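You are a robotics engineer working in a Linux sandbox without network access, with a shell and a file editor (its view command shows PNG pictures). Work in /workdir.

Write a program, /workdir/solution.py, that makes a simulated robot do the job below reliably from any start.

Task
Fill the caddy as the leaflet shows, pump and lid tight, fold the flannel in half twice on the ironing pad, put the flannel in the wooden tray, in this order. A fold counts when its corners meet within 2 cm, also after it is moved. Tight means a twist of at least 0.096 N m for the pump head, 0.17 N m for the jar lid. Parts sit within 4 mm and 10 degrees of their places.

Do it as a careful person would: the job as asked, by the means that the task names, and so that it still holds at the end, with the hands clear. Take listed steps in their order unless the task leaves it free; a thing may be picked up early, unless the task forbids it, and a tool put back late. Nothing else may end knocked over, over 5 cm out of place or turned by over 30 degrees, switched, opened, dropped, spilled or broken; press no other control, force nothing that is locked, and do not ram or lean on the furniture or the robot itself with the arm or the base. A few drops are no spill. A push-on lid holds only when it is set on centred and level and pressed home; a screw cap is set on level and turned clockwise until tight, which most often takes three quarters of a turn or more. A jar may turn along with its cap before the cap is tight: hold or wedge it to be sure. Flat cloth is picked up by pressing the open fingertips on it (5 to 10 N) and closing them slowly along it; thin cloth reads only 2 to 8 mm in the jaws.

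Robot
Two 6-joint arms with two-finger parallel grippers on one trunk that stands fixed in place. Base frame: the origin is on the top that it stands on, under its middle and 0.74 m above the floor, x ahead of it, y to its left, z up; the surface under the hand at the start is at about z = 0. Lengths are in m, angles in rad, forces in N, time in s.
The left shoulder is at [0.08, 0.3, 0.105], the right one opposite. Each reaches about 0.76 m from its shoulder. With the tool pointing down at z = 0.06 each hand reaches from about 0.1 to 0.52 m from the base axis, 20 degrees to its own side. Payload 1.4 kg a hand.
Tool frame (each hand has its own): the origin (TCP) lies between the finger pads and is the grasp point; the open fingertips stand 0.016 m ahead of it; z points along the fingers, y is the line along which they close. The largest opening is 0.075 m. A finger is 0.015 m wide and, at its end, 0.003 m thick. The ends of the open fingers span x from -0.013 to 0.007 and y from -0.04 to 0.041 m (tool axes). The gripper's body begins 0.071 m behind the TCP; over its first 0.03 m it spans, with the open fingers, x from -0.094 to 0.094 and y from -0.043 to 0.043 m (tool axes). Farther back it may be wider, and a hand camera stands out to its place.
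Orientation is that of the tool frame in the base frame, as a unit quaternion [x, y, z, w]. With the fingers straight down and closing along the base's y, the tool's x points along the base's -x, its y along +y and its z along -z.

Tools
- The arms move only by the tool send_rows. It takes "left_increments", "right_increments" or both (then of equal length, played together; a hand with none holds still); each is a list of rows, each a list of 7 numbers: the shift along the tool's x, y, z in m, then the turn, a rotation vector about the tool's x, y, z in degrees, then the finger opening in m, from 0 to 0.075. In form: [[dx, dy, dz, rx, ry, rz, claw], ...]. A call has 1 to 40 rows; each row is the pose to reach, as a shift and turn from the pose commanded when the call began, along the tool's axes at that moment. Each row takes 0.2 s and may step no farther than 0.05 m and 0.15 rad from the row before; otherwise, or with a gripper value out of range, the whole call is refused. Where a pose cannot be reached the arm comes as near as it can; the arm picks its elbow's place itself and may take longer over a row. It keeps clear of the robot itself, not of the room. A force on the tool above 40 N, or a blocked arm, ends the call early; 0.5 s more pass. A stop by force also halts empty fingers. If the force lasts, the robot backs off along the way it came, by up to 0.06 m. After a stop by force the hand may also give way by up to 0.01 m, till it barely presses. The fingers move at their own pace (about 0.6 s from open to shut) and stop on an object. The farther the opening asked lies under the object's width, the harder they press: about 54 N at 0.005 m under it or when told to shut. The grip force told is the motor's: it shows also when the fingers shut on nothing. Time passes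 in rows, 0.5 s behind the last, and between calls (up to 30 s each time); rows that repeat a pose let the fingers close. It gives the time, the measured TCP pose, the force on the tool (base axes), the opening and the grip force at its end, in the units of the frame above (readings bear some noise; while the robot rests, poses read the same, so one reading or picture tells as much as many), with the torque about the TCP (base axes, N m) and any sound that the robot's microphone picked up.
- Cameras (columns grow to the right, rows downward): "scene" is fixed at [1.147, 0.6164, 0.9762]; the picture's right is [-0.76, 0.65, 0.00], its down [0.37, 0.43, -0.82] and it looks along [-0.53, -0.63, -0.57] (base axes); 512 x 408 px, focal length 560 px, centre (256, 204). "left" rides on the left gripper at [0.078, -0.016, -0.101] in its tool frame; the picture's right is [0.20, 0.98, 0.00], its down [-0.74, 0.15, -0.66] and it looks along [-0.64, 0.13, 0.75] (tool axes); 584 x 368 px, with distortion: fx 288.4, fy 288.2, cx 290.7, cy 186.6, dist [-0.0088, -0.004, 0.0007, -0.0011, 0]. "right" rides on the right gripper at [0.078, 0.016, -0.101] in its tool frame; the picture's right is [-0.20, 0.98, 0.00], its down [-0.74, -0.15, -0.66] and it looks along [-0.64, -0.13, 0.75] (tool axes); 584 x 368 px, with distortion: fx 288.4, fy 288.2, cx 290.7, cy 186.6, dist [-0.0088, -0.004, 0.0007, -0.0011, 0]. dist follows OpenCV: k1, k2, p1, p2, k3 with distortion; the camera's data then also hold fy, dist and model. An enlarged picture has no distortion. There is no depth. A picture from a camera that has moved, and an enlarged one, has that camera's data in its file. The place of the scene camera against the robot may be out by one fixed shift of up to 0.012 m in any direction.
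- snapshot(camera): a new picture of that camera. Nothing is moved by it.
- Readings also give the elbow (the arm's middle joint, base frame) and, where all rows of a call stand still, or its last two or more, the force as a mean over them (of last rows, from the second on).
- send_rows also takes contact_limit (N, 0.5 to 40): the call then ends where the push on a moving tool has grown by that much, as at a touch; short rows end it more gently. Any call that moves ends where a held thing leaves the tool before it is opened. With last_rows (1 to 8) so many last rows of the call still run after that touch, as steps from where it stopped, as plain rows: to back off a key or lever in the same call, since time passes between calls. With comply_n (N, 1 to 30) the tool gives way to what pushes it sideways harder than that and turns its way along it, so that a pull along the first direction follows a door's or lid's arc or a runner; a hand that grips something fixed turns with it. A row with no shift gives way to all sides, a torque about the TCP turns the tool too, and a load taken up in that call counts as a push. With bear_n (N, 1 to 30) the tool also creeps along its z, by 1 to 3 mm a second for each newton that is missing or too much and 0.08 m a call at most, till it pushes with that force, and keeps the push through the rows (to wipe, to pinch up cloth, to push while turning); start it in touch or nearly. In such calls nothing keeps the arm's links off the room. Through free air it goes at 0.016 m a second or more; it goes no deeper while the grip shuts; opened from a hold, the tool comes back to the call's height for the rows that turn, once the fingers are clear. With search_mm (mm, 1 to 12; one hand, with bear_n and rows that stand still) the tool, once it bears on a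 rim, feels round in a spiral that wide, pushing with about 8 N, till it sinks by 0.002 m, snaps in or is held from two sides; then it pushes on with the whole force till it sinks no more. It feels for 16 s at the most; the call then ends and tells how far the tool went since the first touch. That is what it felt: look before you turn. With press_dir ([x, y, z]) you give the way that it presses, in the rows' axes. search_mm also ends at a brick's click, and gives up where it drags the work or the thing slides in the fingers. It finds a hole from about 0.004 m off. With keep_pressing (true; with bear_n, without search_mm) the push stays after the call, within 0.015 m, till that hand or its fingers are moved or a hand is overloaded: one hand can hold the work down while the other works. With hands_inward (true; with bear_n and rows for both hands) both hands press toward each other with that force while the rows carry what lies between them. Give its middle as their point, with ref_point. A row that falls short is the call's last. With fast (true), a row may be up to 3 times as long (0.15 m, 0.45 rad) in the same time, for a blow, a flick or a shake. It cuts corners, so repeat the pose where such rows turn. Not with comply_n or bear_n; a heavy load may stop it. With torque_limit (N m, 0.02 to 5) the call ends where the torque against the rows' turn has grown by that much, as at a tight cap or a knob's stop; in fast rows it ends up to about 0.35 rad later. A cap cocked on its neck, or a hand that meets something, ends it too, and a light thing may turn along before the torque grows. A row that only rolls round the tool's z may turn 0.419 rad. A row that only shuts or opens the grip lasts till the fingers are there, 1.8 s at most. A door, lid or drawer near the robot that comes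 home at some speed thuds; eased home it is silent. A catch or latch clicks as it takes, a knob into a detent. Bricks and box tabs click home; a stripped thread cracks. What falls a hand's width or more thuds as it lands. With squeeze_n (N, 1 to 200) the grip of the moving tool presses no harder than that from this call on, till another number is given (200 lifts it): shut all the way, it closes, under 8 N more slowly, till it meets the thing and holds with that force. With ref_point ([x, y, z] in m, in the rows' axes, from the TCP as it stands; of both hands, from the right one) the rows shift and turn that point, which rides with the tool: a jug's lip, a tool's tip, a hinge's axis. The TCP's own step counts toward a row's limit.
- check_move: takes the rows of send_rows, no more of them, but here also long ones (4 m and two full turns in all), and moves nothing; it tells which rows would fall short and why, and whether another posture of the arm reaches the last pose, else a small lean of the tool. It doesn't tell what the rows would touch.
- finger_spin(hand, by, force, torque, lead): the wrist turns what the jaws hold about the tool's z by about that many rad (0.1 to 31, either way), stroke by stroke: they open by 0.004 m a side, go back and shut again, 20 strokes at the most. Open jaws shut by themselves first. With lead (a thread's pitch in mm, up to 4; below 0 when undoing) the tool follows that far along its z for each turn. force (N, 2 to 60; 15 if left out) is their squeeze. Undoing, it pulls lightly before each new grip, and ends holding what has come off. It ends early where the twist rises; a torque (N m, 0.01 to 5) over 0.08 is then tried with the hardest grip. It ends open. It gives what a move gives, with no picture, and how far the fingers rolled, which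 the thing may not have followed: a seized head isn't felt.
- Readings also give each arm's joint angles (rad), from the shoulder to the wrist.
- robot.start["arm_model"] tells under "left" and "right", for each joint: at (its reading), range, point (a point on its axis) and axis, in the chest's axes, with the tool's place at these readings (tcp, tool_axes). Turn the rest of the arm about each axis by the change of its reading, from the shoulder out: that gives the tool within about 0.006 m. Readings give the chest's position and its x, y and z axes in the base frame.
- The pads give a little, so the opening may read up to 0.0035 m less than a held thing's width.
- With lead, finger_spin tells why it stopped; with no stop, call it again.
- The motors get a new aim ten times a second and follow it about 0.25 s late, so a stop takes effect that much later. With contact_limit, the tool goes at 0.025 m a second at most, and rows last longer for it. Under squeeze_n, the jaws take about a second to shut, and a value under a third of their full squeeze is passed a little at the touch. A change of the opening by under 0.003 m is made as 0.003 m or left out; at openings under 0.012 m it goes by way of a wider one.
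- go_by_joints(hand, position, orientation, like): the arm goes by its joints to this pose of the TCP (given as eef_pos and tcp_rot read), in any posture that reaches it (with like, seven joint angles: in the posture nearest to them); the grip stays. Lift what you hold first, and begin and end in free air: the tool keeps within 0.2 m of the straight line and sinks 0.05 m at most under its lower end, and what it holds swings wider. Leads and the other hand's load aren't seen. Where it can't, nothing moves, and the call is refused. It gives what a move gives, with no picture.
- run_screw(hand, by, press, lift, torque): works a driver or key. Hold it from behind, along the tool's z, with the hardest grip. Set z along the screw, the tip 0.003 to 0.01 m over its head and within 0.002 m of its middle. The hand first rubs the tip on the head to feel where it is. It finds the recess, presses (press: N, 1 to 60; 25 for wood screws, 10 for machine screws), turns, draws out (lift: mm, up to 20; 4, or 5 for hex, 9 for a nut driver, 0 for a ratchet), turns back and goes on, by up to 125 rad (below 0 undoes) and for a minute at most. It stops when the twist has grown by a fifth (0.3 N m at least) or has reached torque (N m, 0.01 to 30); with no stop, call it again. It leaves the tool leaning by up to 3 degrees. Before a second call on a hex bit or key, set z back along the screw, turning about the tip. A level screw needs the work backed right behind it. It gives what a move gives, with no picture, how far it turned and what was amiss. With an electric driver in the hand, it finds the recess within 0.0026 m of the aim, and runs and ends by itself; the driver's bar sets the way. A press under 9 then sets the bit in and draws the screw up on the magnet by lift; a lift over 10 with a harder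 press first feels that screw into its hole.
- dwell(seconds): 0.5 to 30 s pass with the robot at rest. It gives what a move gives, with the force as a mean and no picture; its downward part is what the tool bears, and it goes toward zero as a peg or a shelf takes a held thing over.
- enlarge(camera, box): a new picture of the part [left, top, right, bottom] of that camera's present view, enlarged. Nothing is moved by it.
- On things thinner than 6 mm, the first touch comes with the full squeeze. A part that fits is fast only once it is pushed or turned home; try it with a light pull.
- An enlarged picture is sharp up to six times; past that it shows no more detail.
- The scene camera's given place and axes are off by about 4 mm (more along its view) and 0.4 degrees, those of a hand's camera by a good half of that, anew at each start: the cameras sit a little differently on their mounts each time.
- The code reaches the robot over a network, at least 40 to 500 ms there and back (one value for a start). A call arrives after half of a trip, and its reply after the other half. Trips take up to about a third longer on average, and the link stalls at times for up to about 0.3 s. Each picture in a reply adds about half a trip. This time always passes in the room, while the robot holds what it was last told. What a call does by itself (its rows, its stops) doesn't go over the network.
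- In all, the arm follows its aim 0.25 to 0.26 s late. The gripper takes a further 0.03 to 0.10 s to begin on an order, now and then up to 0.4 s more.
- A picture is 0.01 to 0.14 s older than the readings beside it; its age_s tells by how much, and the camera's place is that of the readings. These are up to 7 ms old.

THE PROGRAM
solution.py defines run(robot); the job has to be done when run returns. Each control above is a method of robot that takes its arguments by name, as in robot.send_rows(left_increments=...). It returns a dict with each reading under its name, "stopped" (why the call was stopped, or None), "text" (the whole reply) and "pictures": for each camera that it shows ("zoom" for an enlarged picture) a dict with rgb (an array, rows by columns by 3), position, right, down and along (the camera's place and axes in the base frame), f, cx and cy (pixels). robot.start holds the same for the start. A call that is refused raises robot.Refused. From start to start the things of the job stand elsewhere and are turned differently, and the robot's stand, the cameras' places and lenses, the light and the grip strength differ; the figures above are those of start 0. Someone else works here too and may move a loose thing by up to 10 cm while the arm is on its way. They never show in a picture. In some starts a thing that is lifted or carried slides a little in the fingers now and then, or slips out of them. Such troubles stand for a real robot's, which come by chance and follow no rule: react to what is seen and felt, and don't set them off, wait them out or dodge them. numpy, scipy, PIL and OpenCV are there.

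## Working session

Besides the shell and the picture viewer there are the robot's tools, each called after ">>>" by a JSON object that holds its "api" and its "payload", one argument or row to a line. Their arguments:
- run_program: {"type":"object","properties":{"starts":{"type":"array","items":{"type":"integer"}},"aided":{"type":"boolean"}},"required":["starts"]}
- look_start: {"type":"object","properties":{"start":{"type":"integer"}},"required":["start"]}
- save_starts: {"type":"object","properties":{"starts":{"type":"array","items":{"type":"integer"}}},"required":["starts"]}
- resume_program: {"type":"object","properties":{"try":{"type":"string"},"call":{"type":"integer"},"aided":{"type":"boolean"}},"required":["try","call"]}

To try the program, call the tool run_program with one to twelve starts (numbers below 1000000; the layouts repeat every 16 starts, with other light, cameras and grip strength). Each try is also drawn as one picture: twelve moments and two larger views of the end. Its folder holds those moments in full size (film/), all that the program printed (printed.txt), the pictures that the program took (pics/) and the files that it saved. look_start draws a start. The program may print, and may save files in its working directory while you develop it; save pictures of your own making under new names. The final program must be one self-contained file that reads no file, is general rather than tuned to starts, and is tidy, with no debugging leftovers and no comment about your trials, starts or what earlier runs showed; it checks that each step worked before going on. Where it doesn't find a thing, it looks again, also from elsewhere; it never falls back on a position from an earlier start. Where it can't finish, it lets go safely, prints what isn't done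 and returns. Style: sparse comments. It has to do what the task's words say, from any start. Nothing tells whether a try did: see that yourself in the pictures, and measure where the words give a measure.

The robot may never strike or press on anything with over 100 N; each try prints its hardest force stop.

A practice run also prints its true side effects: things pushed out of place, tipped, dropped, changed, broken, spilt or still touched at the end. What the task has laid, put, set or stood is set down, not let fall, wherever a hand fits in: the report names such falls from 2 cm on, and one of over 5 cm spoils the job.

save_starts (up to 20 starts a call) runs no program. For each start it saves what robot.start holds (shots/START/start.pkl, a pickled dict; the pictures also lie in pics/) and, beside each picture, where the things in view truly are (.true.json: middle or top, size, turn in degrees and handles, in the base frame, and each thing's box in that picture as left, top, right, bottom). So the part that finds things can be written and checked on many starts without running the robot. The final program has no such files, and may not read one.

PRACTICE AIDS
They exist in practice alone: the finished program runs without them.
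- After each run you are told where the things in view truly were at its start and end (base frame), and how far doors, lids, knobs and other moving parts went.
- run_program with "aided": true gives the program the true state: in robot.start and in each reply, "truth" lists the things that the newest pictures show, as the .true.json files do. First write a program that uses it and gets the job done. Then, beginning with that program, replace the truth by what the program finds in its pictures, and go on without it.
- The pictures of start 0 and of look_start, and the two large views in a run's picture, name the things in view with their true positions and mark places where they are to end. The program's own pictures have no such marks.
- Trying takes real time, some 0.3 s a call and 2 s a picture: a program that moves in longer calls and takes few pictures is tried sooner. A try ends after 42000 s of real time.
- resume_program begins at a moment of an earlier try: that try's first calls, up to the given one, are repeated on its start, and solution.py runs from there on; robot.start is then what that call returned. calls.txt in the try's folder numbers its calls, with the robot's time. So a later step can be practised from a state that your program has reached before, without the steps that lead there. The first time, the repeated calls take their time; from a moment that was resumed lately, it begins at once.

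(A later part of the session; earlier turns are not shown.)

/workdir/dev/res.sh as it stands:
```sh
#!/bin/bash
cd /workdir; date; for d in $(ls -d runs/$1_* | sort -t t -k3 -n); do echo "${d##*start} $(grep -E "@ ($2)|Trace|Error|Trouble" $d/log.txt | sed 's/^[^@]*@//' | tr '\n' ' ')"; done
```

>>> {"api": "run_program", "payload": {
  "starts": [156,157,158,159,160,161,162,163,164,165,166,167],
  "aided": true
}}

```text
start 156: the program ran to its end; ended at 130 s after 82 calls; force stops 0; side effects: none; picture: runs/047_start156/film.png
truly, at the start (base frame, m): dispenser bottle middle [0.296, -0.75, 0.049], turned 95.0 degrees; hand cream jar middle [0.277, -0.589, 0.021], turned 87.0 degrees; tealight holder middle [0.37, -0.695, 0.017], turned 90.0 degrees; red tealight middle [0.465, -0.555, 0.008], turned 90.0 degrees; amber glass shade middle [0.394, -0.552, 0.028], turned 97.0 degrees; soap dish middle [0.447, -0.75, 0.008], turned -168.0 degrees; slatted soap rest middle [0.285, -0.522, 0.008], turned 90.0 degrees; honey soap middle [0.45, -0.641, 0.011], turned 178.0 degrees; pump head middle [0.285, -0.668, 0.051], turned 82.0 degrees; jar lid middle [0.341, -0.822, 0.007], turned 100.0 degrees; flannel middle [0.309, -0.305, 0.025], its own corners [[0.464, -0.442, 0.026], [0.446, -0.161, 0.027], [0.163, -0.174, 0.025], [0.181, -0.455, 0.025]], 100% lying open; ironing pad top [0.31, -0.306, 0.022], turned 91.0 degrees; wooden tray top [0.226, 0.045, 0.005], turned 119.0 degrees; caddy leaflet middle [-0.034, -0.693, 0.133], turned 90.0 degrees; bamboo caddy middle [0.18, -0.665, 0.009], turned 90.0 degrees; pump block middle [0.279, -0.667, 0.027], turned 82.0 degrees
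truly, at the end (base frame, m): dispenser bottle middle [0.296, -0.75, 0.049], turned 95.0 degrees; hand cream jar middle [0.277, -0.589, 0.021], turned 87.0 degrees; tealight holder middle [0.37, -0.695, 0.017], turned 90.0 degrees; red tealight middle [0.465, -0.555, 0.008], turned 90.0 degrees; amber glass shade middle [0.394, -0.552, 0.028], turned 97.0 degrees; soap dish middle [0.447, -0.75, 0.008], turned -168.0 degrees; slatted soap rest middle [0.285, -0.522, 0.008], turned 90.0 degrees; honey soap middle [0.45, -0.641, 0.011], turned 178.0 degrees; pump head middle [0.285, -0.668, 0.051], turned 82.0 degrees; jar lid middle [0.341, -0.822, 0.007], turned 100.0 degrees; flannel middle [0.286, -0.247, 0.035], its own corners [[0.221, -0.176, 0.04], [0.224, -0.185, 0.033], [0.217, -0.183, 0.025], [0.219, -0.189, 0.049]], 28% lying open; ironing pad top [0.31, -0.306, 0.022], turned 91.0 degrees; wooden tray top [0.226, 0.045, 0.005], turned 119.0 degrees; ironing pad middle [0.31, -0.306, 0.011], turned 91.0 degrees; wooden tray middle [0.226, 0.045, 0.015], turned 119.0 degrees; pump block middle [0.279, -0.667, 0.027], turned 82.0 degrees
: raise Cap_('enough')
                      ^^^^^^^^^^^^^^^^^^^^
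<run_path>.Cap_: enough

start 157: the program ran to its end; ended at 134 s after 81 calls; force stops 0; side effects: none; picture: runs/047_start157/film.png
truly, at the start (base frame, m): dispenser bottle middle [0.327, -0.731, 0.049], turned 75.0 degrees; hand cream jar middle [0.342, -0.544, 0.021], turned 77.0 degrees; tealight holder middle [0.42, -0.644, 0.017], turned 90.0 degrees; red tealight middle [0.459, -0.579, 0.008], turned 81.0 degrees; amber glass shade middle [0.416, -0.506, 0.028], turned 93.0 degrees; soap dish middle [0.513, -0.672, 0.008], turned 180.0 degrees; slatted soap rest middle [0.335, -0.472, 0.008], turned 90.0 degrees; honey soap middle [0.494, -0.478, 0.011], turned 160.0 degrees; pump head middle [0.348, -0.644, 0.051], turned 77.0 degrees; jar lid middle [0.429, -0.731, 0.007], turned 112.0 degrees; flannel middle [0.327, -0.246, 0.025], its own corners [[0.476, -0.388, 0.026], [0.469, -0.107, 0.027], [0.186, -0.109, 0.025], [0.193, -0.39, 0.025]], 100% lying open; ironing pad top [0.328, -0.247, 0.022], turned 89.0 degrees; wooden tray top [0.328, 0.091, 0.005], turned 60.0 degrees; bamboo caddy middle [0.23, -0.615, 0.009], turned 90.0 degrees; caddy leaflet middle [0.05, -0.693, 0.133], turned 94.0 degrees; pump block middle [0.342, -0.643, 0.027], turned 77.0 degrees
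truly, at the end (base frame, m): dispenser bottle middle [0.327, -0.731, 0.049], turned 75.0 degrees; hand cream jar middle [0.342, -0.544, 0.021], turned 77.0 degrees; tealight holder middle [0.42, -0.644, 0.017], turned 90.0 degrees; red tealight middle [0.459, -0.579, 0.008], turned 81.0 degrees; amber glass shade middle [0.416, -0.506, 0.028], turned 93.0 degrees; soap dish middle [0.513, -0.672, 0.008], turned 180.0 degrees; slatted soap rest middle [0.335, -0.472, 0.008], turned 90.0 degrees; honey soap middle [0.494, -0.478, 0.011], turned 160.0 degrees; pump head middle [0.348, -0.644, 0.051], turned 77.0 degrees; jar lid middle [0.429, -0.731, 0.007], turned 112.0 degrees; flannel middle [0.298, -0.182, 0.034], its own corners [[0.234, -0.116, 0.045], [0.236, -0.119, 0.038], [0.229, -0.117, 0.025], [0.235, -0.125, 0.048]], 29% lying open; ironing pad top [0.328, -0.247, 0.022], turned 89.0 degrees; wooden tray top [0.328, 0.091, 0.005], turned 60.0 degrees; ironing pad middle [0.328, -0.247, 0.011], turned 89.0 degrees; wooden tray middle [0.328, 0.091, 0.015], turned 60.0 degrees; bamboo caddy middle [0.23, -0.615, 0.009], turned 90.0 degrees
: raise Cap_('enough')
                      ^^^^^^^^^^^^^^^^^^^^
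<run_path>.Cap_: enough

start 158: the program ran to its end; ended at 117 s after 83 calls; force stops 0; side effects: none; picture: runs/047_start158/film.png
truly, at the start (base frame, m): dispenser bottle middle [0.34, -0.752, 0.049], turned 106.0 degrees; hand cream jar middle [0.338, -0.577, 0.021], turned 111.0 degrees; tealight holder middle [0.423, -0.645, 0.017], turned 91.0 degrees; red tealight middle [0.419, -0.579, 0.008], turned 81.0 degrees; amber glass shade middle [0.466, -0.486, 0.028], turned 71.0 degrees; soap dish middle [0.498, -0.698, 0.008], turned 174.0 degrees; slatted soap rest middle [0.347, -0.487, 0.008], turned 115.0 degrees; honey soap middle [0.495, -0.581, 0.011], turned -172.0 degrees; pump head middle [0.347, -0.679, 0.051], turned 88.0 degrees; jar lid middle [0.422, -0.748, 0.007], turned 93.0 degrees; flannel middle [0.329, -0.242, 0.025], its own corners [[0.487, -0.376, 0.026], [0.465, -0.096, 0.027], [0.181, -0.113, 0.025], [0.203, -0.394, 0.025]], 100% lying open; ironing pad top [0.331, -0.243, 0.022], turned 92.0 degrees; wooden tray top [0.28, 0.1, 0.005], turned 70.0 degrees; bamboo caddy middle [0.23, -0.615, 0.009], turned 90.0 degrees; pump block middle [0.34, -0.679, 0.027], turned 88.0 degrees; caddy leaflet middle [-0.006, -0.641, 0.133], turned 83.0 degrees
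truly, at the end (base frame, m): dispenser bottle middle [0.34, -0.752, 0.049], turned 106.0 degrees; hand cream jar middle [0.338, -0.577, 0.021], turned 111.0 degrees; tealight holder middle [0.423, -0.645, 0.017], turned 91.0 degrees; red tealight middle [0.419, -0.579, 0.008], turned 81.0 degrees; amber glass shade middle [0.466, -0.486, 0.028], turned 71.0 degrees; soap dish middle [0.498, -0.698, 0.008], turned 174.0 degrees; slatted soap rest middle [0.347, -0.487, 0.008], turned 115.0 degrees; honey soap middle [0.495, -0.581, 0.011], turned -172.0 degrees; pump head middle [0.347, -0.679, 0.051], turned 88.0 degrees; jar lid middle [0.422, -0.748, 0.007], turned 93.0 degrees; flannel middle [0.295, -0.188, 0.036], its own corners [[0.223, -0.125, 0.04], [0.238, -0.122, 0.038], [0.225, -0.125, 0.025], [0.228, -0.135, 0.049]], 27% lying open; ironing pad top [0.331, -0.243, 0.022], turned 92.0 degrees; wooden tray top [0.28, 0.1, 0.005], turned 70.0 degrees; ironing pad middle [0.331, -0.243, 0.011], turned 92.0 degrees; wooden tray middle [0.28, 0.1, 0.015], turned 70.0 degrees; bamboo caddy middle [0.23, -0.615, 0.009], turned 90.0 degrees
: raise Cap_('enough')
                      ^^^^^^^^^^^^^^^^^^^^
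<run_path>.Cap_: enough

start 159: the program ran to its end; ended at 127 s after 83 calls; force stops 0; side effects: none; picture: runs/047_start159/film.png
truly, at the start (base frame, m): dispenser bottle middle [0.281, -0.749, 0.049], turned 91.0 degrees; hand cream jar middle [0.273, -0.589, 0.021], turned 89.0 degrees; tealight holder middle [0.364, -0.697, 0.017], turned 86.0 degrees; red tealight middle [0.387, -0.636, 0.008], turned 89.0 degrees; amber glass shade middle [0.378, -0.568, 0.028], turned 98.0 degrees; soap dish middle [0.459, -0.74, 0.008], turned 177.0 degrees; slatted soap rest middle [0.284, -0.525, 0.008], turned 90.0 degrees; honey soap middle [0.449, -0.634, 0.011], turned -171.0 degrees; pump head middle [0.29, -0.666, 0.051], turned 91.0 degrees; jar lid middle [0.372, -0.81, 0.007], turned 58.0 degrees; flannel middle [0.299, -0.311, 0.025], its own corners [[0.455, -0.446, 0.026], [0.435, -0.166, 0.027], [0.152, -0.18, 0.025], [0.171, -0.461, 0.025]], 100% lying open; ironing pad top [0.3, -0.312, 0.022], turned 92.0 degrees; wooden tray top [0.211, 0.019, 0.005], turned 111.0 degrees; caddy leaflet middle [0.008, -0.746, 0.133], turned 91.0 degrees; bamboo caddy middle [0.18, -0.665, 0.009], turned 90.0 degrees; pump block middle [0.283, -0.666, 0.027], turned 91.0 degrees
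truly, at the end (base frame, m): dispenser bottle middle [0.281, -0.749, 0.049], turned 91.0 degrees; hand cream jar middle [0.273, -0.589, 0.021], turned 89.0 degrees; tealight holder middle [0.364, -0.697, 0.017], turned 86.0 degrees; red tealight middle [0.387, -0.636, 0.008], turned 89.0 degrees; amber glass shade middle [0.378, -0.568, 0.028], turned 98.0 degrees; soap dish middle [0.459, -0.74, 0.008], turned 177.0 degrees; slatted soap rest middle [0.284, -0.525, 0.008], turned 90.0 degrees; honey soap middle [0.449, -0.634, 0.011], turned -171.0 degrees; pump head middle [0.29, -0.666, 0.051], turned 91.0 degrees; jar lid middle [0.372, -0.81, 0.007], turned 58.0 degrees; flannel middle [0.289, -0.248, 0.035], its own corners [[0.219, -0.178, 0.041], [0.228, -0.184, 0.034], [0.219, -0.187, 0.025], [0.222, -0.19, 0.049]], 27% lying open; ironing pad top [0.3, -0.312, 0.022], turned 92.0 degrees; wooden tray top [0.211, 0.019, 0.005], turned 111.0 degrees; ironing pad middle [0.3, -0.312, 0.011], turned 92.0 degrees; wooden tray middle [0.211, 0.019, 0.015], turned 111.0 degrees; pump block middle [0.283, -0.666, 0.027], turned 91.0 degrees
: raise Cap_('enough')
                      ^^^^^^^^^^^^^^^^^^^^
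<run_path>.Cap_: enough

start 160: the program ran to its end; ended at 144 s after 82 calls; force stops 0; side effects: none; picture: runs/047_start160/film.png
truly, at the start (base frame, m): dispenser bottle middle [0.331, -0.718, 0.049], turned 115.0 degrees; hand cream jar middle [0.336, -0.536, 0.021], turned 95.0 degrees; tealight holder middle [0.423, -0.653, 0.017], turned 89.0 degrees; red tealight middle [0.422, -0.572, 0.008], turned 62.0 degrees; amber glass shade middle [0.423, -0.491, 0.028], turned 89.0 degrees; soap dish middle [0.496, -0.669, 0.008], turned -173.0 degrees; slatted soap rest middle [0.335, -0.472, 0.008], turned 90.0 degrees; honey soap middle [0.495, -0.511, 0.011], turned 171.0 degrees; pump head middle [0.351, -0.62, 0.051], turned 95.0 degrees; jar lid middle [0.415, -0.771, 0.007], turned 91.0 degrees; flannel middle [0.324, -0.249, 0.025], its own corners [[0.48, -0.384, 0.026], [0.459, -0.103, 0.027], [0.176, -0.119, 0.025], [0.197, -0.4, 0.025]], 100% lying open; ironing pad top [0.325, -0.25, 0.022], turned 92.0 degrees; wooden tray top [0.231, 0.061, 0.005], turned 82.0 degrees; bamboo caddy middle [0.23, -0.615, 0.009], turned 90.0 degrees; caddy leaflet middle [0.059, -0.654, 0.133], turned 90.0 degrees; pump block middle [0.344, -0.621, 0.027], turned 95.0 degrees
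truly, at the end (base frame, m): dispenser bottle middle [0.331, -0.718, 0.049], turned 115.0 degrees; hand cream jar middle [0.336, -0.536, 0.021], turned 95.0 degrees; tealight holder middle [0.423, -0.653, 0.017], turned 89.0 degrees; red tealight middle [0.422, -0.572, 0.008], turned 62.0 degrees; amber glass shade middle [0.423, -0.491, 0.028], turned 89.0 degrees; soap dish middle [0.496, -0.669, 0.008], turned -173.0 degrees; slatted soap rest middle [0.335, -0.472, 0.008], turned 90.0 degrees; honey soap middle [0.495, -0.511, 0.011], turned 171.0 degrees; pump head middle [0.351, -0.62, 0.051], turned 95.0 degrees; jar lid middle [0.415, -0.771, 0.007], turned 91.0 degrees; flannel middle [0.294, -0.188, 0.035], its own corners [[0.223, -0.124, 0.04], [0.232, -0.125, 0.034], [0.221, -0.127, 0.025], [0.225, -0.134, 0.048]], 28% lying open; ironing pad top [0.325, -0.25, 0.022], turned 92.0 degrees; wooden tray top [0.231, 0.061, 0.005], turned 82.0 degrees; ironing pad middle [0.325, -0.25, 0.011], turned 92.0 degrees; wooden tray middle [0.231, 0.061, 0.015], turned 82.0 degrees; bamboo caddy middle [0.23, -0.615, 0.009], turned 90.0 degrees
: raise Cap_('enough')
                      ^^^^^^^^^^^^^^^^^^^^
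<run_path>.Cap_: enough

start 161: the program ran to its end; ended at 153 s after 85 calls; force stops 0; side effects: none; picture: runs/047_start161/film.png
truly, at the start (base frame, m): dispenser bottle middle [0.283, -0.778, 0.049], turned 113.0 degrees; hand cream jar middle [0.275, -0.604, 0.021], turned 82.0 degrees; tealight holder middle [0.37, -0.695, 0.017], turned 90.0 degrees; red tealight middle [0.434, -0.636, 0.008], turned 73.0 degrees; amber glass shade middle [0.367, -0.556, 0.028], turned 75.0 degrees; soap dish middle [0.455, -0.785, 0.008], turned 179.0 degrees; slatted soap rest middle [0.285, -0.522, 0.008], turned 90.0 degrees; honey soap middle [0.448, -0.557, 0.011], turned -158.0 degrees; pump head middle [0.301, -0.697, 0.051], turned 98.0 degrees; jar lid middle [0.382, -0.774, 0.007], turned 91.0 degrees; flannel middle [0.297, -0.3, 0.025], its own corners [[0.462, -0.425, 0.026], [0.424, -0.146, 0.027], [0.142, -0.18, 0.025], [0.181, -0.459, 0.025]], 100% lying open; ironing pad top [0.299, -0.301, 0.022], turned 95.0 degrees; wooden tray top [0.23, 0.028, 0.005], turned 89.0 degrees; bamboo caddy middle [0.18, -0.665, 0.009], turned 90.0 degrees; caddy leaflet middle [-0.06, -0.607, 0.133], turned 81.0 degrees; pump block middle [0.295, -0.698, 0.027], turned 98.0 degrees
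truly, at the end (base frame, m): dispenser bottle middle [0.283, -0.778, 0.049], turned 113.0 degrees; hand cream jar middle [0.275, -0.604, 0.021], turned 82.0 degrees; tealight holder middle [0.37, -0.695, 0.017], turned 90.0 degrees; red tealight middle [0.434, -0.636, 0.008], turned 73.0 degrees; amber glass shade middle [0.367, -0.556, 0.028], turned 75.0 degrees; soap dish middle [0.455, -0.785, 0.008], turned 179.0 degrees; slatted soap rest middle [0.285, -0.522, 0.008], turned 90.0 degrees; honey soap middle [0.448, -0.557, 0.011], turned -158.0 degrees; pump head middle [0.301, -0.697, 0.051], turned 98.0 degrees; jar lid middle [0.382, -0.774, 0.007], turned 91.0 degrees; flannel middle [0.293, -0.25, 0.035], its own corners [[0.224, -0.199, 0.049], [0.23, -0.195, 0.041], [0.221, -0.185, 0.025], [0.204, -0.218, 0.042]], 30% lying open; ironing pad top [0.299, -0.301, 0.022], turned 95.0 degrees; wooden tray top [0.23, 0.028, 0.005], turned 89.0 degrees; ironing pad middle [0.299, -0.301, 0.011], turned 95.0 degrees; wooden tray middle [0.23, 0.028, 0.015], turned 89.0 degrees; bamboo caddy middle [0.18, -0.665, 0.009], turned 90.0 degrees
: raise Cap_('enough')
                      ^^^^^^^^^^^^^^^^^^^^
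<run_path>.Cap_: enough

start 162: the program ran to its end; ended at 147 s after 82 calls; force stops 0; side effects: none; picture: runs/047_start162/film.png
truly, at the start (base frame, m): dispenser bottle middle [0.325, -0.729, 0.049], turned 102.0 degrees; hand cream jar middle [0.349, -0.558, 0.021], turned 85.0 degrees; tealight holder middle [0.42, -0.645, 0.017], turned 90.0 degrees; red tealight middle [0.42, -0.585, 0.008], turned 90.0 degrees; amber glass shade middle [0.433, -0.519, 0.028], turned 72.0 degrees; soap dish middle [0.504, -0.678, 0.008], turned 171.0 degrees; slatted soap rest middle [0.344, -0.487, 0.008], turned 85.0 degrees; honey soap middle [0.51, -0.549, 0.011], turned -178.0 degrees; pump head middle [0.345, -0.637, 0.051], turned 105.0 degrees; jar lid middle [0.416, -0.758, 0.007], turned 69.0 degrees; flannel middle [0.319, -0.263, 0.025], its own corners [[0.473, -0.4, 0.026], [0.458, -0.119, 0.027], [0.174, -0.13, 0.025], [0.19, -0.411, 0.025]], 100% lying open; ironing pad top [0.321, -0.264, 0.022], turned 91.0 degrees; wooden tray top [0.23, 0.053, 0.005], turned 79.0 degrees; bamboo caddy middle [0.23, -0.615, 0.009], turned 90.0 degrees; pump block middle [0.339, -0.638, 0.027], turned 105.0 degrees; caddy leaflet middle [-0.012, -0.643, 0.133], turned 91.0 degrees
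truly, at the end (base frame, m): dispenser bottle middle [0.325, -0.729, 0.049], turned 102.0 degrees; hand cream jar middle [0.349, -0.558, 0.021], turned 85.0 degrees; tealight holder middle [0.42, -0.645, 0.017], turned 90.0 degrees; red tealight middle [0.42, -0.585, 0.008], turned 90.0 degrees; amber glass shade middle [0.433, -0.519, 0.028], turned 72.0 degrees; soap dish middle [0.504, -0.678, 0.008], turned 171.0 degrees; slatted soap rest middle [0.344, -0.487, 0.008], turned 85.0 degrees; honey soap middle [0.51, -0.549, 0.011], turned -178.0 degrees; pump head middle [0.345, -0.637, 0.051], turned 105.0 degrees; jar lid middle [0.416, -0.758, 0.007], turned 69.0 degrees; flannel middle [0.307, -0.205, 0.035], its own corners [[0.243, -0.138, 0.044], [0.243, -0.143, 0.036], [0.234, -0.142, 0.025], [0.244, -0.15, 0.051]], 28% lying open; ironing pad top [0.321, -0.264, 0.022], turned 91.0 degrees; wooden tray top [0.23, 0.053, 0.005], turned 79.0 degrees; ironing pad middle [0.321, -0.264, 0.011], turned 91.0 degrees; wooden tray middle [0.23, 0.053, 0.015], turned 79.0 degrees; bamboo caddy middle [0.23, -0.615, 0.009], turned 90.0 degrees
: raise Cap_('enough')
                      ^^^^^^^^^^^^^^^^^^^^
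<run_path>.Cap_: enough

start 163: the program ran to its end; ended at 138 s after 81 calls; force stops 0; side effects: none; picture: runs/047_start163/film.png
truly, at the start (base frame, m): dispenser bottle middle [0.351, -0.719, 0.049], turned 86.0 degrees; hand cream jar middle [0.326, -0.539, 0.021], turned 94.0 degrees; tealight holder middle [0.42, -0.645, 0.017], turned 90.0 degrees; red tealight middle [0.42, -0.585, 0.008], turned 90.0 degrees; amber glass shade middle [0.429, -0.517, 0.028], turned 86.0 degrees; soap dish middle [0.497, -0.669, 0.008], turned 178.0 degrees; slatted soap rest middle [0.345, -0.467, 0.008], turned 88.0 degrees; honey soap middle [0.505, -0.552, 0.011], turned 168.0 degrees; pump head middle [0.342, -0.618, 0.051], turned 81.0 degrees; jar lid middle [0.448, -0.753, 0.007], turned 89.0 degrees; flannel middle [0.293, -0.262, 0.025], its own corners [[0.444, -0.402, 0.026], [0.434, -0.121, 0.027], [0.15, -0.127, 0.025], [0.16, -0.408, 0.025]], 100% lying open; ironing pad top [0.294, -0.263, 0.022], turned 90.0 degrees; wooden tray top [0.255, 0.064, 0.005], turned 81.0 degrees; bamboo caddy middle [0.23, -0.615, 0.009], turned 90.0 degrees; pump block middle [0.336, -0.617, 0.027], turned 81.0 degrees; caddy leaflet middle [-0.015, -0.64, 0.133], turned 81.0 degrees
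truly, at the end (base frame, m): dispenser bottle middle [0.351, -0.719, 0.049], turned 86.0 degrees; hand cream jar middle [0.326, -0.539, 0.021], turned 94.0 degrees; tealight holder middle [0.42, -0.645, 0.017], turned 90.0 degrees; red tealight middle [0.42, -0.585, 0.008], turned 90.0 degrees; amber glass shade middle [0.429, -0.517, 0.028], turned 86.0 degrees; soap dish middle [0.497, -0.669, 0.008], turned 178.0 degrees; slatted soap rest middle [0.345, -0.467, 0.008], turned 88.0 degrees; honey soap middle [0.505, -0.552, 0.011], turned 168.0 degrees; pump head middle [0.342, -0.618, 0.051], turned 81.0 degrees; jar lid middle [0.448, -0.753, 0.007], turned 89.0 degrees; flannel middle [0.288, -0.204, 0.035], its own corners [[0.221, -0.139, 0.041], [0.234, -0.134, 0.04], [0.224, -0.133, 0.025], [0.222, -0.148, 0.05]], 27% lying open; ironing pad top [0.294, -0.263, 0.022], turned 90.0 degrees; wooden tray top [0.255, 0.064, 0.005], turned 81.0 degrees; ironing pad middle [0.294, -0.263, 0.011], turned 90.0 degrees; wooden tray middle [0.255, 0.064, 0.015], turned 81.0 degrees; bamboo caddy middle [0.23, -0.615, 0.009], turned 90.0 degrees
: raise Cap_('enough')
                      ^^^^^^^^^^^^^^^^^^^^
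<run_path>.Cap_: enough

start 164: the program ran to its end; ended at 122 s after 81 calls; force stops 0; side effects: none; picture: runs/047_start164/film.png
truly, at the start (base frame, m): dispenser bottle middle [0.33, -0.739, 0.049], turned 98.0 degrees; hand cream jar middle [0.321, -0.55, 0.021], turned 84.0 degrees; tealight holder middle [0.414, -0.646, 0.017], turned 94.0 degrees; red tealight middle [0.411, -0.562, 0.008], turned 96.0 degrees; amber glass shade middle [0.42, -0.48, 0.028], turned 79.0 degrees; soap dish middle [0.501, -0.695, 0.008], turned 161.0 degrees; slatted soap rest middle [0.335, -0.472, 0.008], turned 90.0 degrees; honey soap middle [0.505, -0.492, 0.011], turned -162.0 degrees; pump head middle [0.339, -0.631, 0.051], turned 87.0 degrees; jar lid middle [0.413, -0.769, 0.007], turned 82.0 degrees; flannel middle [0.31, -0.254, 0.025], its own corners [[0.457, -0.399, 0.026], [0.455, -0.118, 0.027], [0.172, -0.114, 0.025], [0.173, -0.396, 0.025]], 100% lying open; ironing pad top [0.311, -0.255, 0.022], turned 88.0 degrees; wooden tray top [0.363, 0.072, 0.005], turned 78.0 degrees; bamboo caddy middle [0.23, -0.615, 0.009], turned 90.0 degrees; caddy leaflet middle [0.022, -0.671, 0.133], turned 99.0 degrees; pump block middle [0.333, -0.63, 0.027], turned 87.0 degrees
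truly, at the end (base frame, m): dispenser bottle middle [0.33, -0.739, 0.049], turned 98.0 degrees; hand cream jar middle [0.321, -0.55, 0.021], turned 84.0 degrees; tealight holder middle [0.414, -0.646, 0.017], turned 94.0 degrees; red tealight middle [0.411, -0.562, 0.008], turned 96.0 degrees; amber glass shade middle [0.42, -0.48, 0.028], turned 79.0 degrees; soap dish middle [0.501, -0.695, 0.008], turned 161.0 degrees; slatted soap rest middle [0.335, -0.472, 0.008], turned 90.0 degrees; honey soap middle [0.505, -0.492, 0.011], turned -162.0 degrees; pump head middle [0.339, -0.631, 0.051], turned 87.0 degrees; jar lid middle [0.413, -0.769, 0.007], turned 82.0 degrees; flannel middle [0.293, -0.193, 0.035], its own corners [[0.232, -0.119, 0.042], [0.235, -0.127, 0.034], [0.226, -0.127, 0.025], [0.23, -0.133, 0.048]], 28% lying open; ironing pad top [0.311, -0.255, 0.022], turned 88.0 degrees; wooden tray top [0.363, 0.072, 0.005], turned 78.0 degrees; ironing pad middle [0.311, -0.255, 0.011], turned 88.0 degrees; wooden tray middle [0.363, 0.072, 0.015], turned 78.0 degrees; bamboo caddy middle [0.23, -0.615, 0.009], turned 90.0 degrees
: raise Cap_('enough')
                      ^^^^^^^^^^^^^^^^^^^^
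<run_path>.Cap_: enough

start 165: the program ran to its end; ended at 119 s after 82 calls; force stops 0; side effects: none; picture: runs/047_start165/film.png
truly, at the start (base frame, m): dispenser bottle middle [0.344, -0.704, 0.049], turned 110.0 degrees; hand cream jar middle [0.33, -0.542, 0.021], turned 86.0 degrees; tealight holder middle [0.422, -0.648, 0.017], turned 89.0 degrees; red tealight middle [0.437, -0.567, 0.008], turned 52.0 degrees; amber glass shade middle [0.429, -0.47, 0.028], turned 73.0 degrees; soap dish middle [0.502, -0.695, 0.008], turned -170.0 degrees; slatted soap rest middle [0.338, -0.457, 0.008], turned 84.0 degrees; honey soap middle [0.513, -0.497, 0.011], turned 167.0 degrees; pump head middle [0.348, -0.619, 0.051], turned 93.0 degrees; jar lid middle [0.423, -0.746, 0.007], turned 97.0 degrees; flannel middle [0.309, -0.246, 0.025], its own corners [[0.465, -0.381, 0.026], [0.446, -0.101, 0.027], [0.162, -0.115, 0.025], [0.181, -0.396, 0.025]], 100% lying open; ironing pad top [0.31, -0.247, 0.022], turned 91.0 degrees; wooden tray top [0.295, 0.084, 0.005], turned 77.0 degrees; bamboo caddy middle [0.23, -0.615, 0.009], turned 90.0 degrees; pump block middle [0.342, -0.619, 0.027], turned 93.0 degrees; caddy leaflet middle [0.002, -0.656, 0.133], turned 100.0 degrees
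truly, at the end (base frame, m): dispenser bottle middle [0.344, -0.704, 0.049], turned 110.0 degrees; hand cream jar middle [0.33, -0.542, 0.021], turned 86.0 degrees; tealight holder middle [0.422, -0.648, 0.017], turned 89.0 degrees; red tealight middle [0.437, -0.567, 0.008], turned 52.0 degrees; amber glass shade middle [0.429, -0.47, 0.028], turned 73.0 degrees; soap dish middle [0.502, -0.695, 0.008], turned -170.0 degrees; slatted soap rest middle [0.338, -0.457, 0.008], turned 84.0 degrees; honey soap middle [0.513, -0.497, 0.011], turned 167.0 degrees; pump head middle [0.348, -0.619, 0.051], turned 93.0 degrees; jar lid middle [0.423, -0.746, 0.007], turned 97.0 degrees; flannel middle [0.292, -0.195, 0.035], its own corners [[0.22, -0.139, 0.038], [0.227, -0.13, 0.041], [0.223, -0.128, 0.025], [0.23, -0.146, 0.049]], 29% lying open; ironing pad top [0.31, -0.247, 0.022], turned 91.0 degrees; wooden tray top [0.295, 0.084, 0.005], turned 77.0 degrees; ironing pad middle [0.31, -0.247, 0.011], turned 91.0 degrees; wooden tray middle [0.295, 0.084, 0.015], turned 77.0 degrees; bamboo caddy middle [0.23, -0.615, 0.009], turned 90.0 degrees
: raise Cap_('enough')
                      ^^^^^^^^^^^^^^^^^^^^
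<run_path>.Cap_: enough

start 166: the program ran to its end; ended at 130 s after 82 calls; force stops 0; side effects: none; picture: runs/047_start166/film.png
truly, at the start (base frame, m): dispenser bottle middle [0.325, -0.703, 0.049], turned 98.0 degrees; hand cream jar middle [0.335, -0.545, 0.021], turned 90.0 degrees; tealight holder middle [0.416, -0.648, 0.017], turned 94.0 degrees; red tealight middle [0.46, -0.57, 0.008], turned 87.0 degrees; amber glass shade middle [0.431, -0.503, 0.028], turned 94.0 degrees; soap dish middle [0.505, -0.705, 0.008], turned -176.0 degrees; slatted soap rest middle [0.351, -0.48, 0.008], turned 89.0 degrees; honey soap middle [0.505, -0.487, 0.011], turned -163.0 degrees; pump head middle [0.327, -0.621, 0.051], turned 89.0 degrees; jar lid middle [0.415, -0.758, 0.007], turned 102.0 degrees; flannel middle [0.305, -0.259, 0.025], its own corners [[0.457, -0.4, 0.026], [0.447, -0.119, 0.027], [0.163, -0.124, 0.025], [0.173, -0.405, 0.025]], 100% lying open; ironing pad top [0.307, -0.261, 0.022], turned 90.0 degrees; wooden tray top [0.304, 0.09, 0.005], turned 118.0 degrees; bamboo caddy middle [0.23, -0.615, 0.009], turned 90.0 degrees; pump block middle [0.321, -0.621, 0.027], turned 89.0 degrees; caddy leaflet middle [0.065, -0.688, 0.133], turned 89.0 degrees
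truly, at the end (base frame, m): dispenser bottle middle [0.325, -0.703, 0.049], turned 98.0 degrees; hand cream jar middle [0.335, -0.545, 0.021], turned 90.0 degrees; tealight holder middle [0.416, -0.648, 0.017], turned 94.0 degrees; red tealight middle [0.46, -0.57, 0.008], turned 87.0 degrees; amber glass shade middle [0.431, -0.503, 0.028], turned 94.0 degrees; soap dish middle [0.505, -0.705, 0.008], turned -176.0 degrees; slatted soap rest middle [0.351, -0.48, 0.008], turned 89.0 degrees; honey soap middle [0.505, -0.487, 0.011], turned -163.0 degrees; pump head middle [0.327, -0.621, 0.051], turned 89.0 degrees; jar lid middle [0.415, -0.758, 0.007], turned 102.0 degrees; flannel middle [0.298, -0.197, 0.035], its own corners [[0.231, -0.131, 0.041], [0.241, -0.131, 0.035], [0.229, -0.131, 0.025], [0.231, -0.14, 0.047]], 29% lying open; ironing pad top [0.307, -0.261, 0.022], turned 90.0 degrees; wooden tray top [0.304, 0.09, 0.005], turned 118.0 degrees; ironing pad middle [0.307, -0.261, 0.011], turned 90.0 degrees; wooden tray middle [0.304, 0.09, 0.015], turned 118.0 degrees; bamboo caddy middle [0.23, -0.615, 0.009], turned 90.0 degrees
: raise Cap_('enough')
                      ^^^^^^^^^^^^^^^^^^^^
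<run_path>.Cap_: enough

start 167: the program ran to its end; ended at 130 s after 83 calls; force stops 0; side effects: none; picture: runs/047_start167/film.png
truly, at the start (base frame, m): dispenser bottle middle [0.333, -0.716, 0.049], turned 86.0 degrees; hand cream jar middle [0.352, -0.552, 0.021], turned 91.0 degrees; tealight holder middle [0.409, -0.647, 0.017], turned 85.0 degrees; red tealight middle [0.414, -0.581, 0.008], turned 95.0 degrees; amber glass shade middle [0.431, -0.51, 0.028], turned 100.0 degrees; soap dish middle [0.496, -0.726, 0.008], turned 179.0 degrees; slatted soap rest middle [0.351, -0.488, 0.008], turned 92.0 degrees; honey soap middle [0.514, -0.53, 0.011], turned 173.0 degrees; pump head middle [0.327, -0.627, 0.051], turned 90.0 degrees; jar lid middle [0.41, -0.717, 0.007], turned 90.0 degrees; flannel middle [0.294, -0.261, 0.025], its own corners [[0.449, -0.398, 0.026], [0.432, -0.117, 0.027], [0.149, -0.129, 0.025], [0.165, -0.41, 0.025]], 100% lying open; ironing pad top [0.295, -0.262, 0.022], turned 91.0 degrees; wooden tray top [0.348, 0.072, 0.005], turned 123.0 degrees; bamboo caddy middle [0.23, -0.615, 0.009], turned 90.0 degrees; pump block middle [0.321, -0.627, 0.027], turned 90.0 degrees; caddy leaflet middle [0.011, -0.652, 0.133], turned 90.0 degrees
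truly, at the end (base frame, m): dispenser bottle middle [0.333, -0.716, 0.049], turned 86.0 degrees; hand cream jar middle [0.352, -0.552, 0.021], turned 91.0 degrees; tealight holder middle [0.409, -0.647, 0.017], turned 85.0 degrees; red tealight middle [0.414, -0.581, 0.008], turned 95.0 degrees; amber glass shade middle [0.431, -0.51, 0.028], turned 100.0 degrees; soap dish middle [0.496, -0.726, 0.008], turned 179.0 degrees; slatted soap rest middle [0.351, -0.488, 0.008], turned 92.0 degrees; honey soap middle [0.514, -0.53, 0.011], turned 173.0 degrees; pump head middle [0.327, -0.627, 0.051], turned 90.0 degrees; jar lid middle [0.41, -0.717, 0.007], turned 90.0 degrees; flannel middle [0.292, -0.202, 0.034], its own corners [[0.222, -0.139, 0.044], [0.227, -0.141, 0.037], [0.22, -0.139, 0.025], [0.229, -0.148, 0.049]], 28% lying open; ironing pad top [0.295, -0.262, 0.022], turned 91.0 degrees; wooden tray top [0.348, 0.072, 0.005], turned 123.0 degrees; ironing pad middle [0.295, -0.262, 0.011], turned 91.0 degrees; wooden tray middle [0.348, 0.072, 0.015], turned 123.0 degrees; bamboo caddy middle [0.23, -0.615, 0.009], turned 90.0 degrees
: raise Cap_('enough')
                      ^^^^^^^^^^^^^^^^^^^^
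<run_path>.Cap_: enough
```

```bash
cd /workdir; dev/res.sh 047 'nip|F1|CU|SEC|!!' | sed 's/Traceback.*//'
```

```text
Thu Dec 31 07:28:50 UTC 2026
156  nip l [-17,-30] w4.8  nip r [-20,0] w4.2  F1 [[3,-11],[-10,8]]  nip r [2,28] w11.5  CU [-3,-2] scene [5,2] eye [-59,65]  SEC [[-3,0],[4,2],[1,-7],[-1,6]] **13** [82 128] 
157  nip l [-17,-30] w4.0  nip r [-18,2] w4.2  F1 [[5,-11],[-9,5]]  nip r [1,31] w12.3  CU [2,-2] scene [7,5] eye [-55,57]  SEC [[-5,-2],[2,0],[0,-3],[2,6]] **10** [81 132] 
158  nip l [-15,-27] w5.0  nip r [-20,0] w4.0  F1 [[6,-16],[-15,-1]]  nip r [3,28] w10.9  CU [-5,-4] scene [1,3] eye [-49,49]  SEC [[-3,-2],[10,-4],[-5,-2],[-1,8]] **16** [83 116] 
159  nip l [-16,-29] w5.3  nip r [-20,-1] w4.2  F1 [[5,-15],[-13,-1]]  nip r [2,27] w10.5  CU [-3,-2] scene [1,2] eye [-59,57]  SEC [[-3,2],[6,0],[-3,-7],[0,5]] **12** [83 126] 
160  nip l [-17,-28] w5.2  nip r [-19,1] w4.0  F1 [[5,-16],[-16,-2]]  nip r [1,27] w8.8  CU [0,-2] scene [7,6] eye [-51,53]  SEC [[-4,-1],[7,-2],[-2,-4],[-1,6]] **11** [82 141] 
161  nip l [-17,-30] w4.7  nip r [-22,0] w4.0  F1 [[-20,-4],[-10,14]]  nip r [1,26] w12.2  CU [-2,-5] scene [7,-2] eye [-54,59]  SEC [[3,-14],[11,-3],[4,0],[-18,17]] **37** [85 151] 
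162  nip l [-17,-28] w4.1  nip r [-20,0] w4.1  F1 [[9,-14],[-11,8]]  nip r [1,27] w11.1  CU [4,0] scene [7,6] eye [-53,58]  SEC [[-7,-1],[2,0],[2,-5],[3,7]] **13** [82 144] 
163  nip l [-18,-27] w5.6  nip r [-18,0] w4.2  F1 [[3,-14],[-11,0]]  nip r [1,30] w11.8  CU [-3,-5] scene [1,1] eye [-52,52]  SEC [[-2,-5],[8,-5],[-4,1],[-3,10]] **18** [81 136] 
164  nip l [-19,-27] w4.0  nip r [-18,0] w4.4  F1 [[5,-12],[-12,4]]  nip r [1,29] w11.5  CU [-1,-3] scene [3,3] eye [-56,52]  SEC [[-5,1],[4,0],[1,-8],[-1,7]] **14** [81 120] 
165  nip l [-17,-27] w3.8  nip r [-20,0] w4.4  F1 [[10,-15],[-6,5]]  nip r [2,30] w9.8  CU [-1,-6] scene [4,4] eye [-49,46]  SEC [[-2,-8],[2,-6],[-5,3],[5,10]] **19** [82 118] 
166  nip l [-16,-27] w4.0  nip r [-19,1] w4.0  F1 [[4,-14],[-16,3]]  nip r [0,29] w11.2  CU [-3,-3] scene [6,-3] eye [-53,48]  SEC [[-4,-2],[8,-2],[-2,-2],[-2,7]] **13** [82 128] 
167  nip l [-18,-26] w3.8  nip r [-19,0] w4.2  F1 [[8,-12],[-10,6]]  nip r [1,28] w11.7  CU [0,-1] scene [4,-1] eye [-54,52]  SEC [[-4,-3],[3,-1],[-2,-3],[4,6]] **13** [83 128] 
```

```bash
cd /workdir; sed -n '/> first_fold/,/@ F1/p' runs/047_start161/log.txt | cut -c1-260; echo; sed -n '/> first_fold/,/@ F1/p' runs/047_start156/log.txt | grep -A30 'nip r' | cut -c1-260
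```

```text
[14 26] > first_fold
[15 30]    send_rows 11 {} r p[ 274.4 -405.2   94.8] F[ 0.3  0.6 -2.5] M[-0.09  0.02  0.  ] w50.0 g0  
[17 30] look#4 cpu 8.3 MOVED ['pad'] fla6 pad8 dis6 hol6 sha5 res9 jar4 fin10 || cad9 fla9 pad10 tra7 lea10 lid9 dis7 hol7 tea9 soa8 blo10 sha8 pum8 res6 jar8 ERR bottle[-19   7   0] jar[-12   4   0] holder[-13   5  -1] tealight[-13   8   0] shade[-13   6   0]
[18 41]    send_rows 9 {} r p[ 449.6 -392.9   89.2] F[-7.1  1.7 -1.4] M[ 0.02 -0.11  0.04] w56.9 g0  
[20 41] look#5 cpu 7.6 MOVED ['tray'] cad7 fla8 pad7 lea8 lid4 dis3 hol5 tea6 soa8 res9 fin10 || cad10 fla9 pad10 tra8 lea10 lid9 dis6 hol7 tea8 soa8 blo10 sha8 res6 jar8 ERR bottle[-18   7   0] jar[-12   4   0] holder[-13   5  -1] tealight[-13   8   0] shade[
[21 55]    send_rows 23 {} l p[ 240.4 -178.3   96.7] F[ 0.  -0.7  0.8] M[-0.01  0.05 -0.01] w50.0 g0  
[23 55] look#6 cpu 5.1 MOVED ['caddy'] cad8 fla9 pad10 dis9 tea9 soa7 sha8 fin10 || cad9 fla9 pad10 tra8 lea10 lid9 dis6 hol7 tea8 soa8 blo10 sha8 res6 jar8 ERR bottle[-19   7   0] jar[-12   4   0] holder[-14   5  -1] tealight[-14   8   0] shade[-13   6   0] d
[24 64]    send_rows 17 {} l p[ 399.5 -156.1   82.7] F[-2.4  4.7 -2.1] M[-0.02 -0.05 -0.04] w67.0 g0  
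[26 64] look#7 cpu 0.3  fla8 pad10 dis8 tea8 soa8 fin10 || cad9 fla9 pad10 tra9 lea10 lid8 dis7 hol7 tea8 soa8 blo10 sha8 res6 jar8 ERR bottle[-19   6   0] jar[-12   4   0] holder[-14   5  -1] tealight[-13   8   0] shade[-13   6  -1] dish[-15   7   0] rest[-16
[27 67]    send_rows 7 {} l p[ 399.8 -156.2   46.2] F[-4.5  6.8 -1.1] M[-0.08  0.01 -0.09] w67.0 g0  
[28 68]    send_rows 1 {} l p[ 403.2 -156.1   49. ] F[ 4.5 -8.9  1.3] M[ 0.09  0.04 -0.01] w67.0 g0  
[29 69]    send_rows 1 {} l p[ 402.6 -156.1   46.6] F[ 2.4 -3.   1.2] M[-0.05 -0.01 -0.03] w67.0 g0  
[30 71]    send_rows 8 {'bear_n': 6, 'press_dir': [0.52, 0.06, 0.85], 'squeeze_n': 40} l p[ 402.6 -156.2   44.5] F[ 1.2 -2.3  4.2] M[ 0.06  0.06 -0.05] w67.0 g0  
[31 74]    send_rows 9 {'bear_n': 6, 'press_dir': [0.53, 0.07, 0.85], 'squeeze_n': 40} l p[ 389.1 -186.9   45.2] F[ 2.4 -2.5  7.3] M[-0.02  0.05 -0.05] w4.7 g52  
[31 74] @ nip l [-17,-30] w4.7
[32 76]    send_rows 8 {} r p[ 441.1 -391.4   44.8] F[ 0.7 -0.9  0.5] M[ 0.    0.06 -0.02] w56.9 g0  
[33 77]    send_rows 1 {} r p[ 440.5 -391.    45.7] F[-2.9  0.9  0. ] M[0.04 0.   0.02] w56.9 g0  
[34 77]    send_rows 1 {} r p[ 440.5 -391.5   45.7] F[ 0.6 -0.7 -0.5] M[ 0.03  0.03 -0.01] w56.9 g0  
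[35 80]    send_rows 8 {'bear_n': 6, 'press_dir': [0.08, -0.04, 1.0], 'squeeze_n': 40} r p[ 440.8 -392.    43. ] F[ 1.6 -0.7  7.6] M[-0.03  0.32 -0.04] w56.9 g0  
[36 82]    send_rows 8 {'bear_n': 6, 'press_dir': [0.08, -0.05, 1.0], 'squeeze_n': 40} r p[ 418.5 -396.    44.8] F[2.1 0.  6.8] M[-0.01  0.12  0.05] w4.0 g53  
[36 82] @ nip r [-22,0] w4.0
[37 82] look#8 cpu 0.2  cad8 pad10 tra9 lea10 lid9 dis6 hol8 tea8 soa8 blo10 sha8 pum8 res6 jar8 ERR bottle[-19   7   0] jar[-12   4   0] holder[-14   5  -1] tealight[-13   8   0] shade[-13   6  -1] dish[-15   7   0] rest[-17   5   0] soap[-12   7  -1] lid[-13
[38 83]    send_rows 1 {} l p[ 388.9 -186.5   45.3] F[-4.4  8.5  0.7] M[-0.02 -0.01  0.01] w4.7 g52 r p[ 415.1 -394.6   48. ] F[-5.   1.3 -1.4] M[-0.03 -0.05  0.05] w4.0 g53  
[39 85]    send_rows 7 {} l p[ 447.9 -169.2   47.3] F[ 1.1 -2.6  0.8] M[-0.02  0.08  0.04] w4.7 g52 r p[ 482.2 -387.1   53.8] F[-8.5  3.2 -2.1] M[-0.06 -0.13 -0.02] w4.0 g53  
[40 86]    send_rows 2 {} l p[ 457.2 -165.7   56. ] F[ 0.2 -3.3 -0.7] M[0.   0.03 0.09] w4.7 g52 r p[ 486.1 -385.4   59.8] F[-7.7  2.9 -1.5] M[-0.01 -0.09  0.02] w4.0 g53  
[41 86] # held [[480,-410,41],[467,-174,39],[215,-176,25],[257,-453,25]]
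[41 86] CKPT 41 
[41 86] corner [245,-441,0] from guess [-1,2]
[41 86] corner [208,-177,0] from guess [-1,9]
[42 88]    send_rows 3 {} l p[ 441.7 -166.5   62.7] F[ 7.5 -9.5  1.8] M[ 0.    0.07 -0.04] w4.7 g52 r p[ 468.9 -385.2   71.2] F[2.4 0.1 0.1] M[-0.03 -0.05 -0.04] w4.0 g53  
[43 92]    send_rows 20 {} l p[ 242.5 -192.2   63. ] F[0.7 0.2 0.2] M[-0.06  0.13  0.07] w4.0 g48 r p[ 274.4 -415.5   53.1] F[ 2.  -0.9  1.2] M[ 0.02  0.16 -0.04] w4.0 g53  
[44 93]    send_rows 1 {} l p[ 242.7 -190.8   58.6] F[ 0.7 -3.1 -0.2] M[-0.07  0.07  0.08] w4.0 g49 r p[ 274.2 -416.    51.4] F[0.2 2.1 3.3] M[-0.02  0.14  0.01] w4.0 g54  
[45 94]    send_rows 1 {} l p[ 242.9 -190.7   59.1] F[ 1.4 -2.3 -0.8] M[-0.08  0.05  0.06] w4.0 g49 r p[ 273.5 -416.7   51.4] F[1.3 4.4 2.6] M[-0.06  0.12 -0.03] w4.0 g53  
[46 94] look#9 cpu 0.3  cad10 pad10 tra8 lea10 lid9 dis6 hol8 tea7 soa8 blo9 sha8 pum8 res7 jar8 ERR bottle[-19   7   0] jar[-12   4   0] holder[-14   5  -1] tealight[-13   8   0] shade[-13   6  -1] dish[-15   7   0] rest[-17   5   0] soap[-12   7  -1] lid[-13
[47 96]    send_rows 3 {} l p[ 243.2 -189.2   58.6] F[-0.7 -1.9 -0.9] M[-0.06  0.06  0.03] w29.9 g0 r p[ 278.6 -417.9   58. ] F[0.1 2.4 4.6] M[-0.01  0.01 -0.02] w29.5 g0  
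[48 98]    send_rows 7 {} r p[ 250.6 -425.9  111.8] F[ 0.1 -0.2 -1.7] M[ 0.02 -0.09  0.02] w29.9 g0  
[49 100]    send_rows 7 {} l p[ 224.3 -169.4  121.9] F[ 1.2  1.  -2.3] M[-0.03  0.   -0.03] w29.9 g0  
[50 105]    send_rows 22 {} l p[250.6 298.2 138.8] F[-2.4 -1.5 -1.5] M[ 0.06 -0.12  0.07] w29.9 g0  
[51 108]    send_rows 11 {} r p[ 215.  -361.9  132.3] F[ 1.2 -0.7  0.5] M[ 0.01  0.02 -0.06] w29.9 g0  
[53 108] look#10 cpu 0.4  cad6 pad5 lea4 tea10 soa9 sha8 res3 || cad9 pad8 tra9 lea10 bot9 lid9 dis8 hol8 tea10 soa8 blo8 sha9 pum7 res7 jar9 ERR bottle[-18   7   0] jar[-11   4   0] holder[-13   5  -1] tealight[-13   8   0] shade[-13   7   0] dish[-14   7   0
[55 108] # first_fold [[269,-447,31],[227,-188,44],[215,-176,25],[250,-454,25]]
[55 108] @ F1 [[-20,-4],[-10,14]]

[34 58] @ nip r [-20,0] w4.2
[35 58] look#8 cpu 0.1  cad9 pad9 tra9 lea10 res10 tea8 jar7 soa8 sha6 ERR bottle[3 2 0] jar[4 3 0] holder[ 5  3 -1] tealight[4 3 0] shade[ 5  3 -1] dish[5 3 0] rest[4 2 0] soap[5 3 0] lid[5 2 0] caddy[4 2 0] block[3 2 0]
[36 59]    send_rows 1 {} l p[ 413.6 -199.4   47.5] F[-4.2  5.8  0.4] M[-0.03 -0.05  0.  ] w5.1 g35 r p[ 421.3 -397.2   42.6] F[-4.   2.4 -0.6] M[ 0.04 -0.05 -0.03] w4.5 g35  
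[37 61]    send_rows 5 {} l p[ 452.6 -189.    46.6] F[-7.5  7.7 -0.2] M[-0.09  0.    0.06] w5.1 g35 r p[ 464.7 -396.7   50.1] F[-2.2  0.4 -0.7] M[ 0.03  0.01 -0.03] w4.5 g34  
[38 62]    send_rows 2 {} l p[ 462.4 -184.7   55.2] F[-5.1  4.7 -1.4] M[-0.11 -0.03  0.06] w5.1 g34 r p[ 469.1 -395.4   49.3] F[-2.9  1.6 -1.4] M[-0.02  0.06  0.03] w4.5 g34  
[39 62] # held [[481,-434,33],[467,-193,39],[216,-171,25],[230,-450,25]]
[39 62] CKPT 39 
[39 62] corner [233,-445,0] from guess [-4,3]
[39 62] corner [220,-171,0] from guess [0,0]
[40 64]    send_rows 3 {} l p[ 446.7 -183.2   61.9] F[-0.1  0.5 -1.5] M[-0.05  0.    0.  ] w5.1 g35 r p[ 452.2 -392.6   60.9] F[ 6.6 -0.5  0.2] M[ 0.    0.06 -0.07] w4.5 g34  
[41 69]    send_rows 20 {} l p[ 251.9 -195.8   66.5] F[ 0.5  2.1 -1.7] M[-0.1   0.07  0.05] w4.5 g32 r p[ 261.7 -398.3   48.5] F[ 1.  -2.2  1.3] M[ 0.02  0.2  -0.02] w4.2 g33  
[42 70]    send_rows 1 {} l p[ 253.1 -193.8   62.6] F[ 0.2 -1.6  0.5] M[-0.03  0.05  0.1 ] w4.5 g32 r p[ 260.6 -397.1   49.8] F[-0.6 -0.6 -3.8] M[-0.12  0.05  0.06] w4.2 g33  
[43 70]    send_rows 1 {} l p[ 252.9 -193.4   62.8] F[ 0.5 -3.   0. ] M[-0.03 -0.01  0.08] w4.5 g32 r p[ 259.4 -397.2   50.2] F[-0.1  1.9 -1.1] M[-0.04  0.11 -0.02] w4.2 g33  
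[44 70] look#9 cpu 0.1  cad10 pad9 tra8 lea9 res10 tea8 jar7 soa8 sha7 ERR bottle[3 2 0] jar[4 3 0] holder[ 5  3 -1] tealight[4 3 0] shade[ 5  3 -1] dish[5 3 0] rest[4 2 0] soap[5 3 0] lid[5 2 0] caddy[4 2 0] block[3 2 0]
[45 73]    send_rows 3 {} l p[ 253.7 -190.3   60.8] F[-0.3 -0.7  0.5] M[-0.01  0.02  0.06] w30.4 g0 r p[ 260.4 -398.2   50.7] F[ 0.   0.2 -0.7] M[0.   0.06 0.02] w30.1 g0  
[46 75]    send_rows 7 {} r p[ 239.  -400.6  119.9] F[ 1.3  2.3 -2.4] M[-0.06  0.05 -0.03] w30.1 g0  
[47 77]    send_rows 7 {} l p[ 238.4 -171.   121.9] F[ 1.3  0.5 -0.8] M[-0.06  0.   -0.02] w30.4 g0  
[48 82]    send_rows 23 {} l p[243.9 299.4 143.6] F[-0.1 -1.   0.2] M[ 0.01 -0.05 -0.03] w30.4 g0  
[49 85]    send_rows 11 {} r p[ 196.8 -342.3  138.4] F[-1.5  1.1 -3.7] M[-0.09 -0.05 -0.06] w30.1 g0  
[51 85] look#10 cpu 0.4  cad9 pad6 lea10 res8 tea8 jar9 soa9 blo5 sha7 || cad8 pad7 tra7 lea10 bot7 lid8 dis7 res9 hol8 tea9 jar8 soa9 blo9 sha6 pum9 ERR bottle[3 2 0] jar[4 3 0] holder[ 5  3 -1] tealight[4 3 0] shade[ 5  3 -1] dish[5 3 0] rest[4 2 0] soap[5 4
[53 85] # first_fold [[226,-439,30],[226,-177,44],[216,-169,25],[230,-450,25]]
[53 85] @ F1 [[3,-11],[-10,8]]
```

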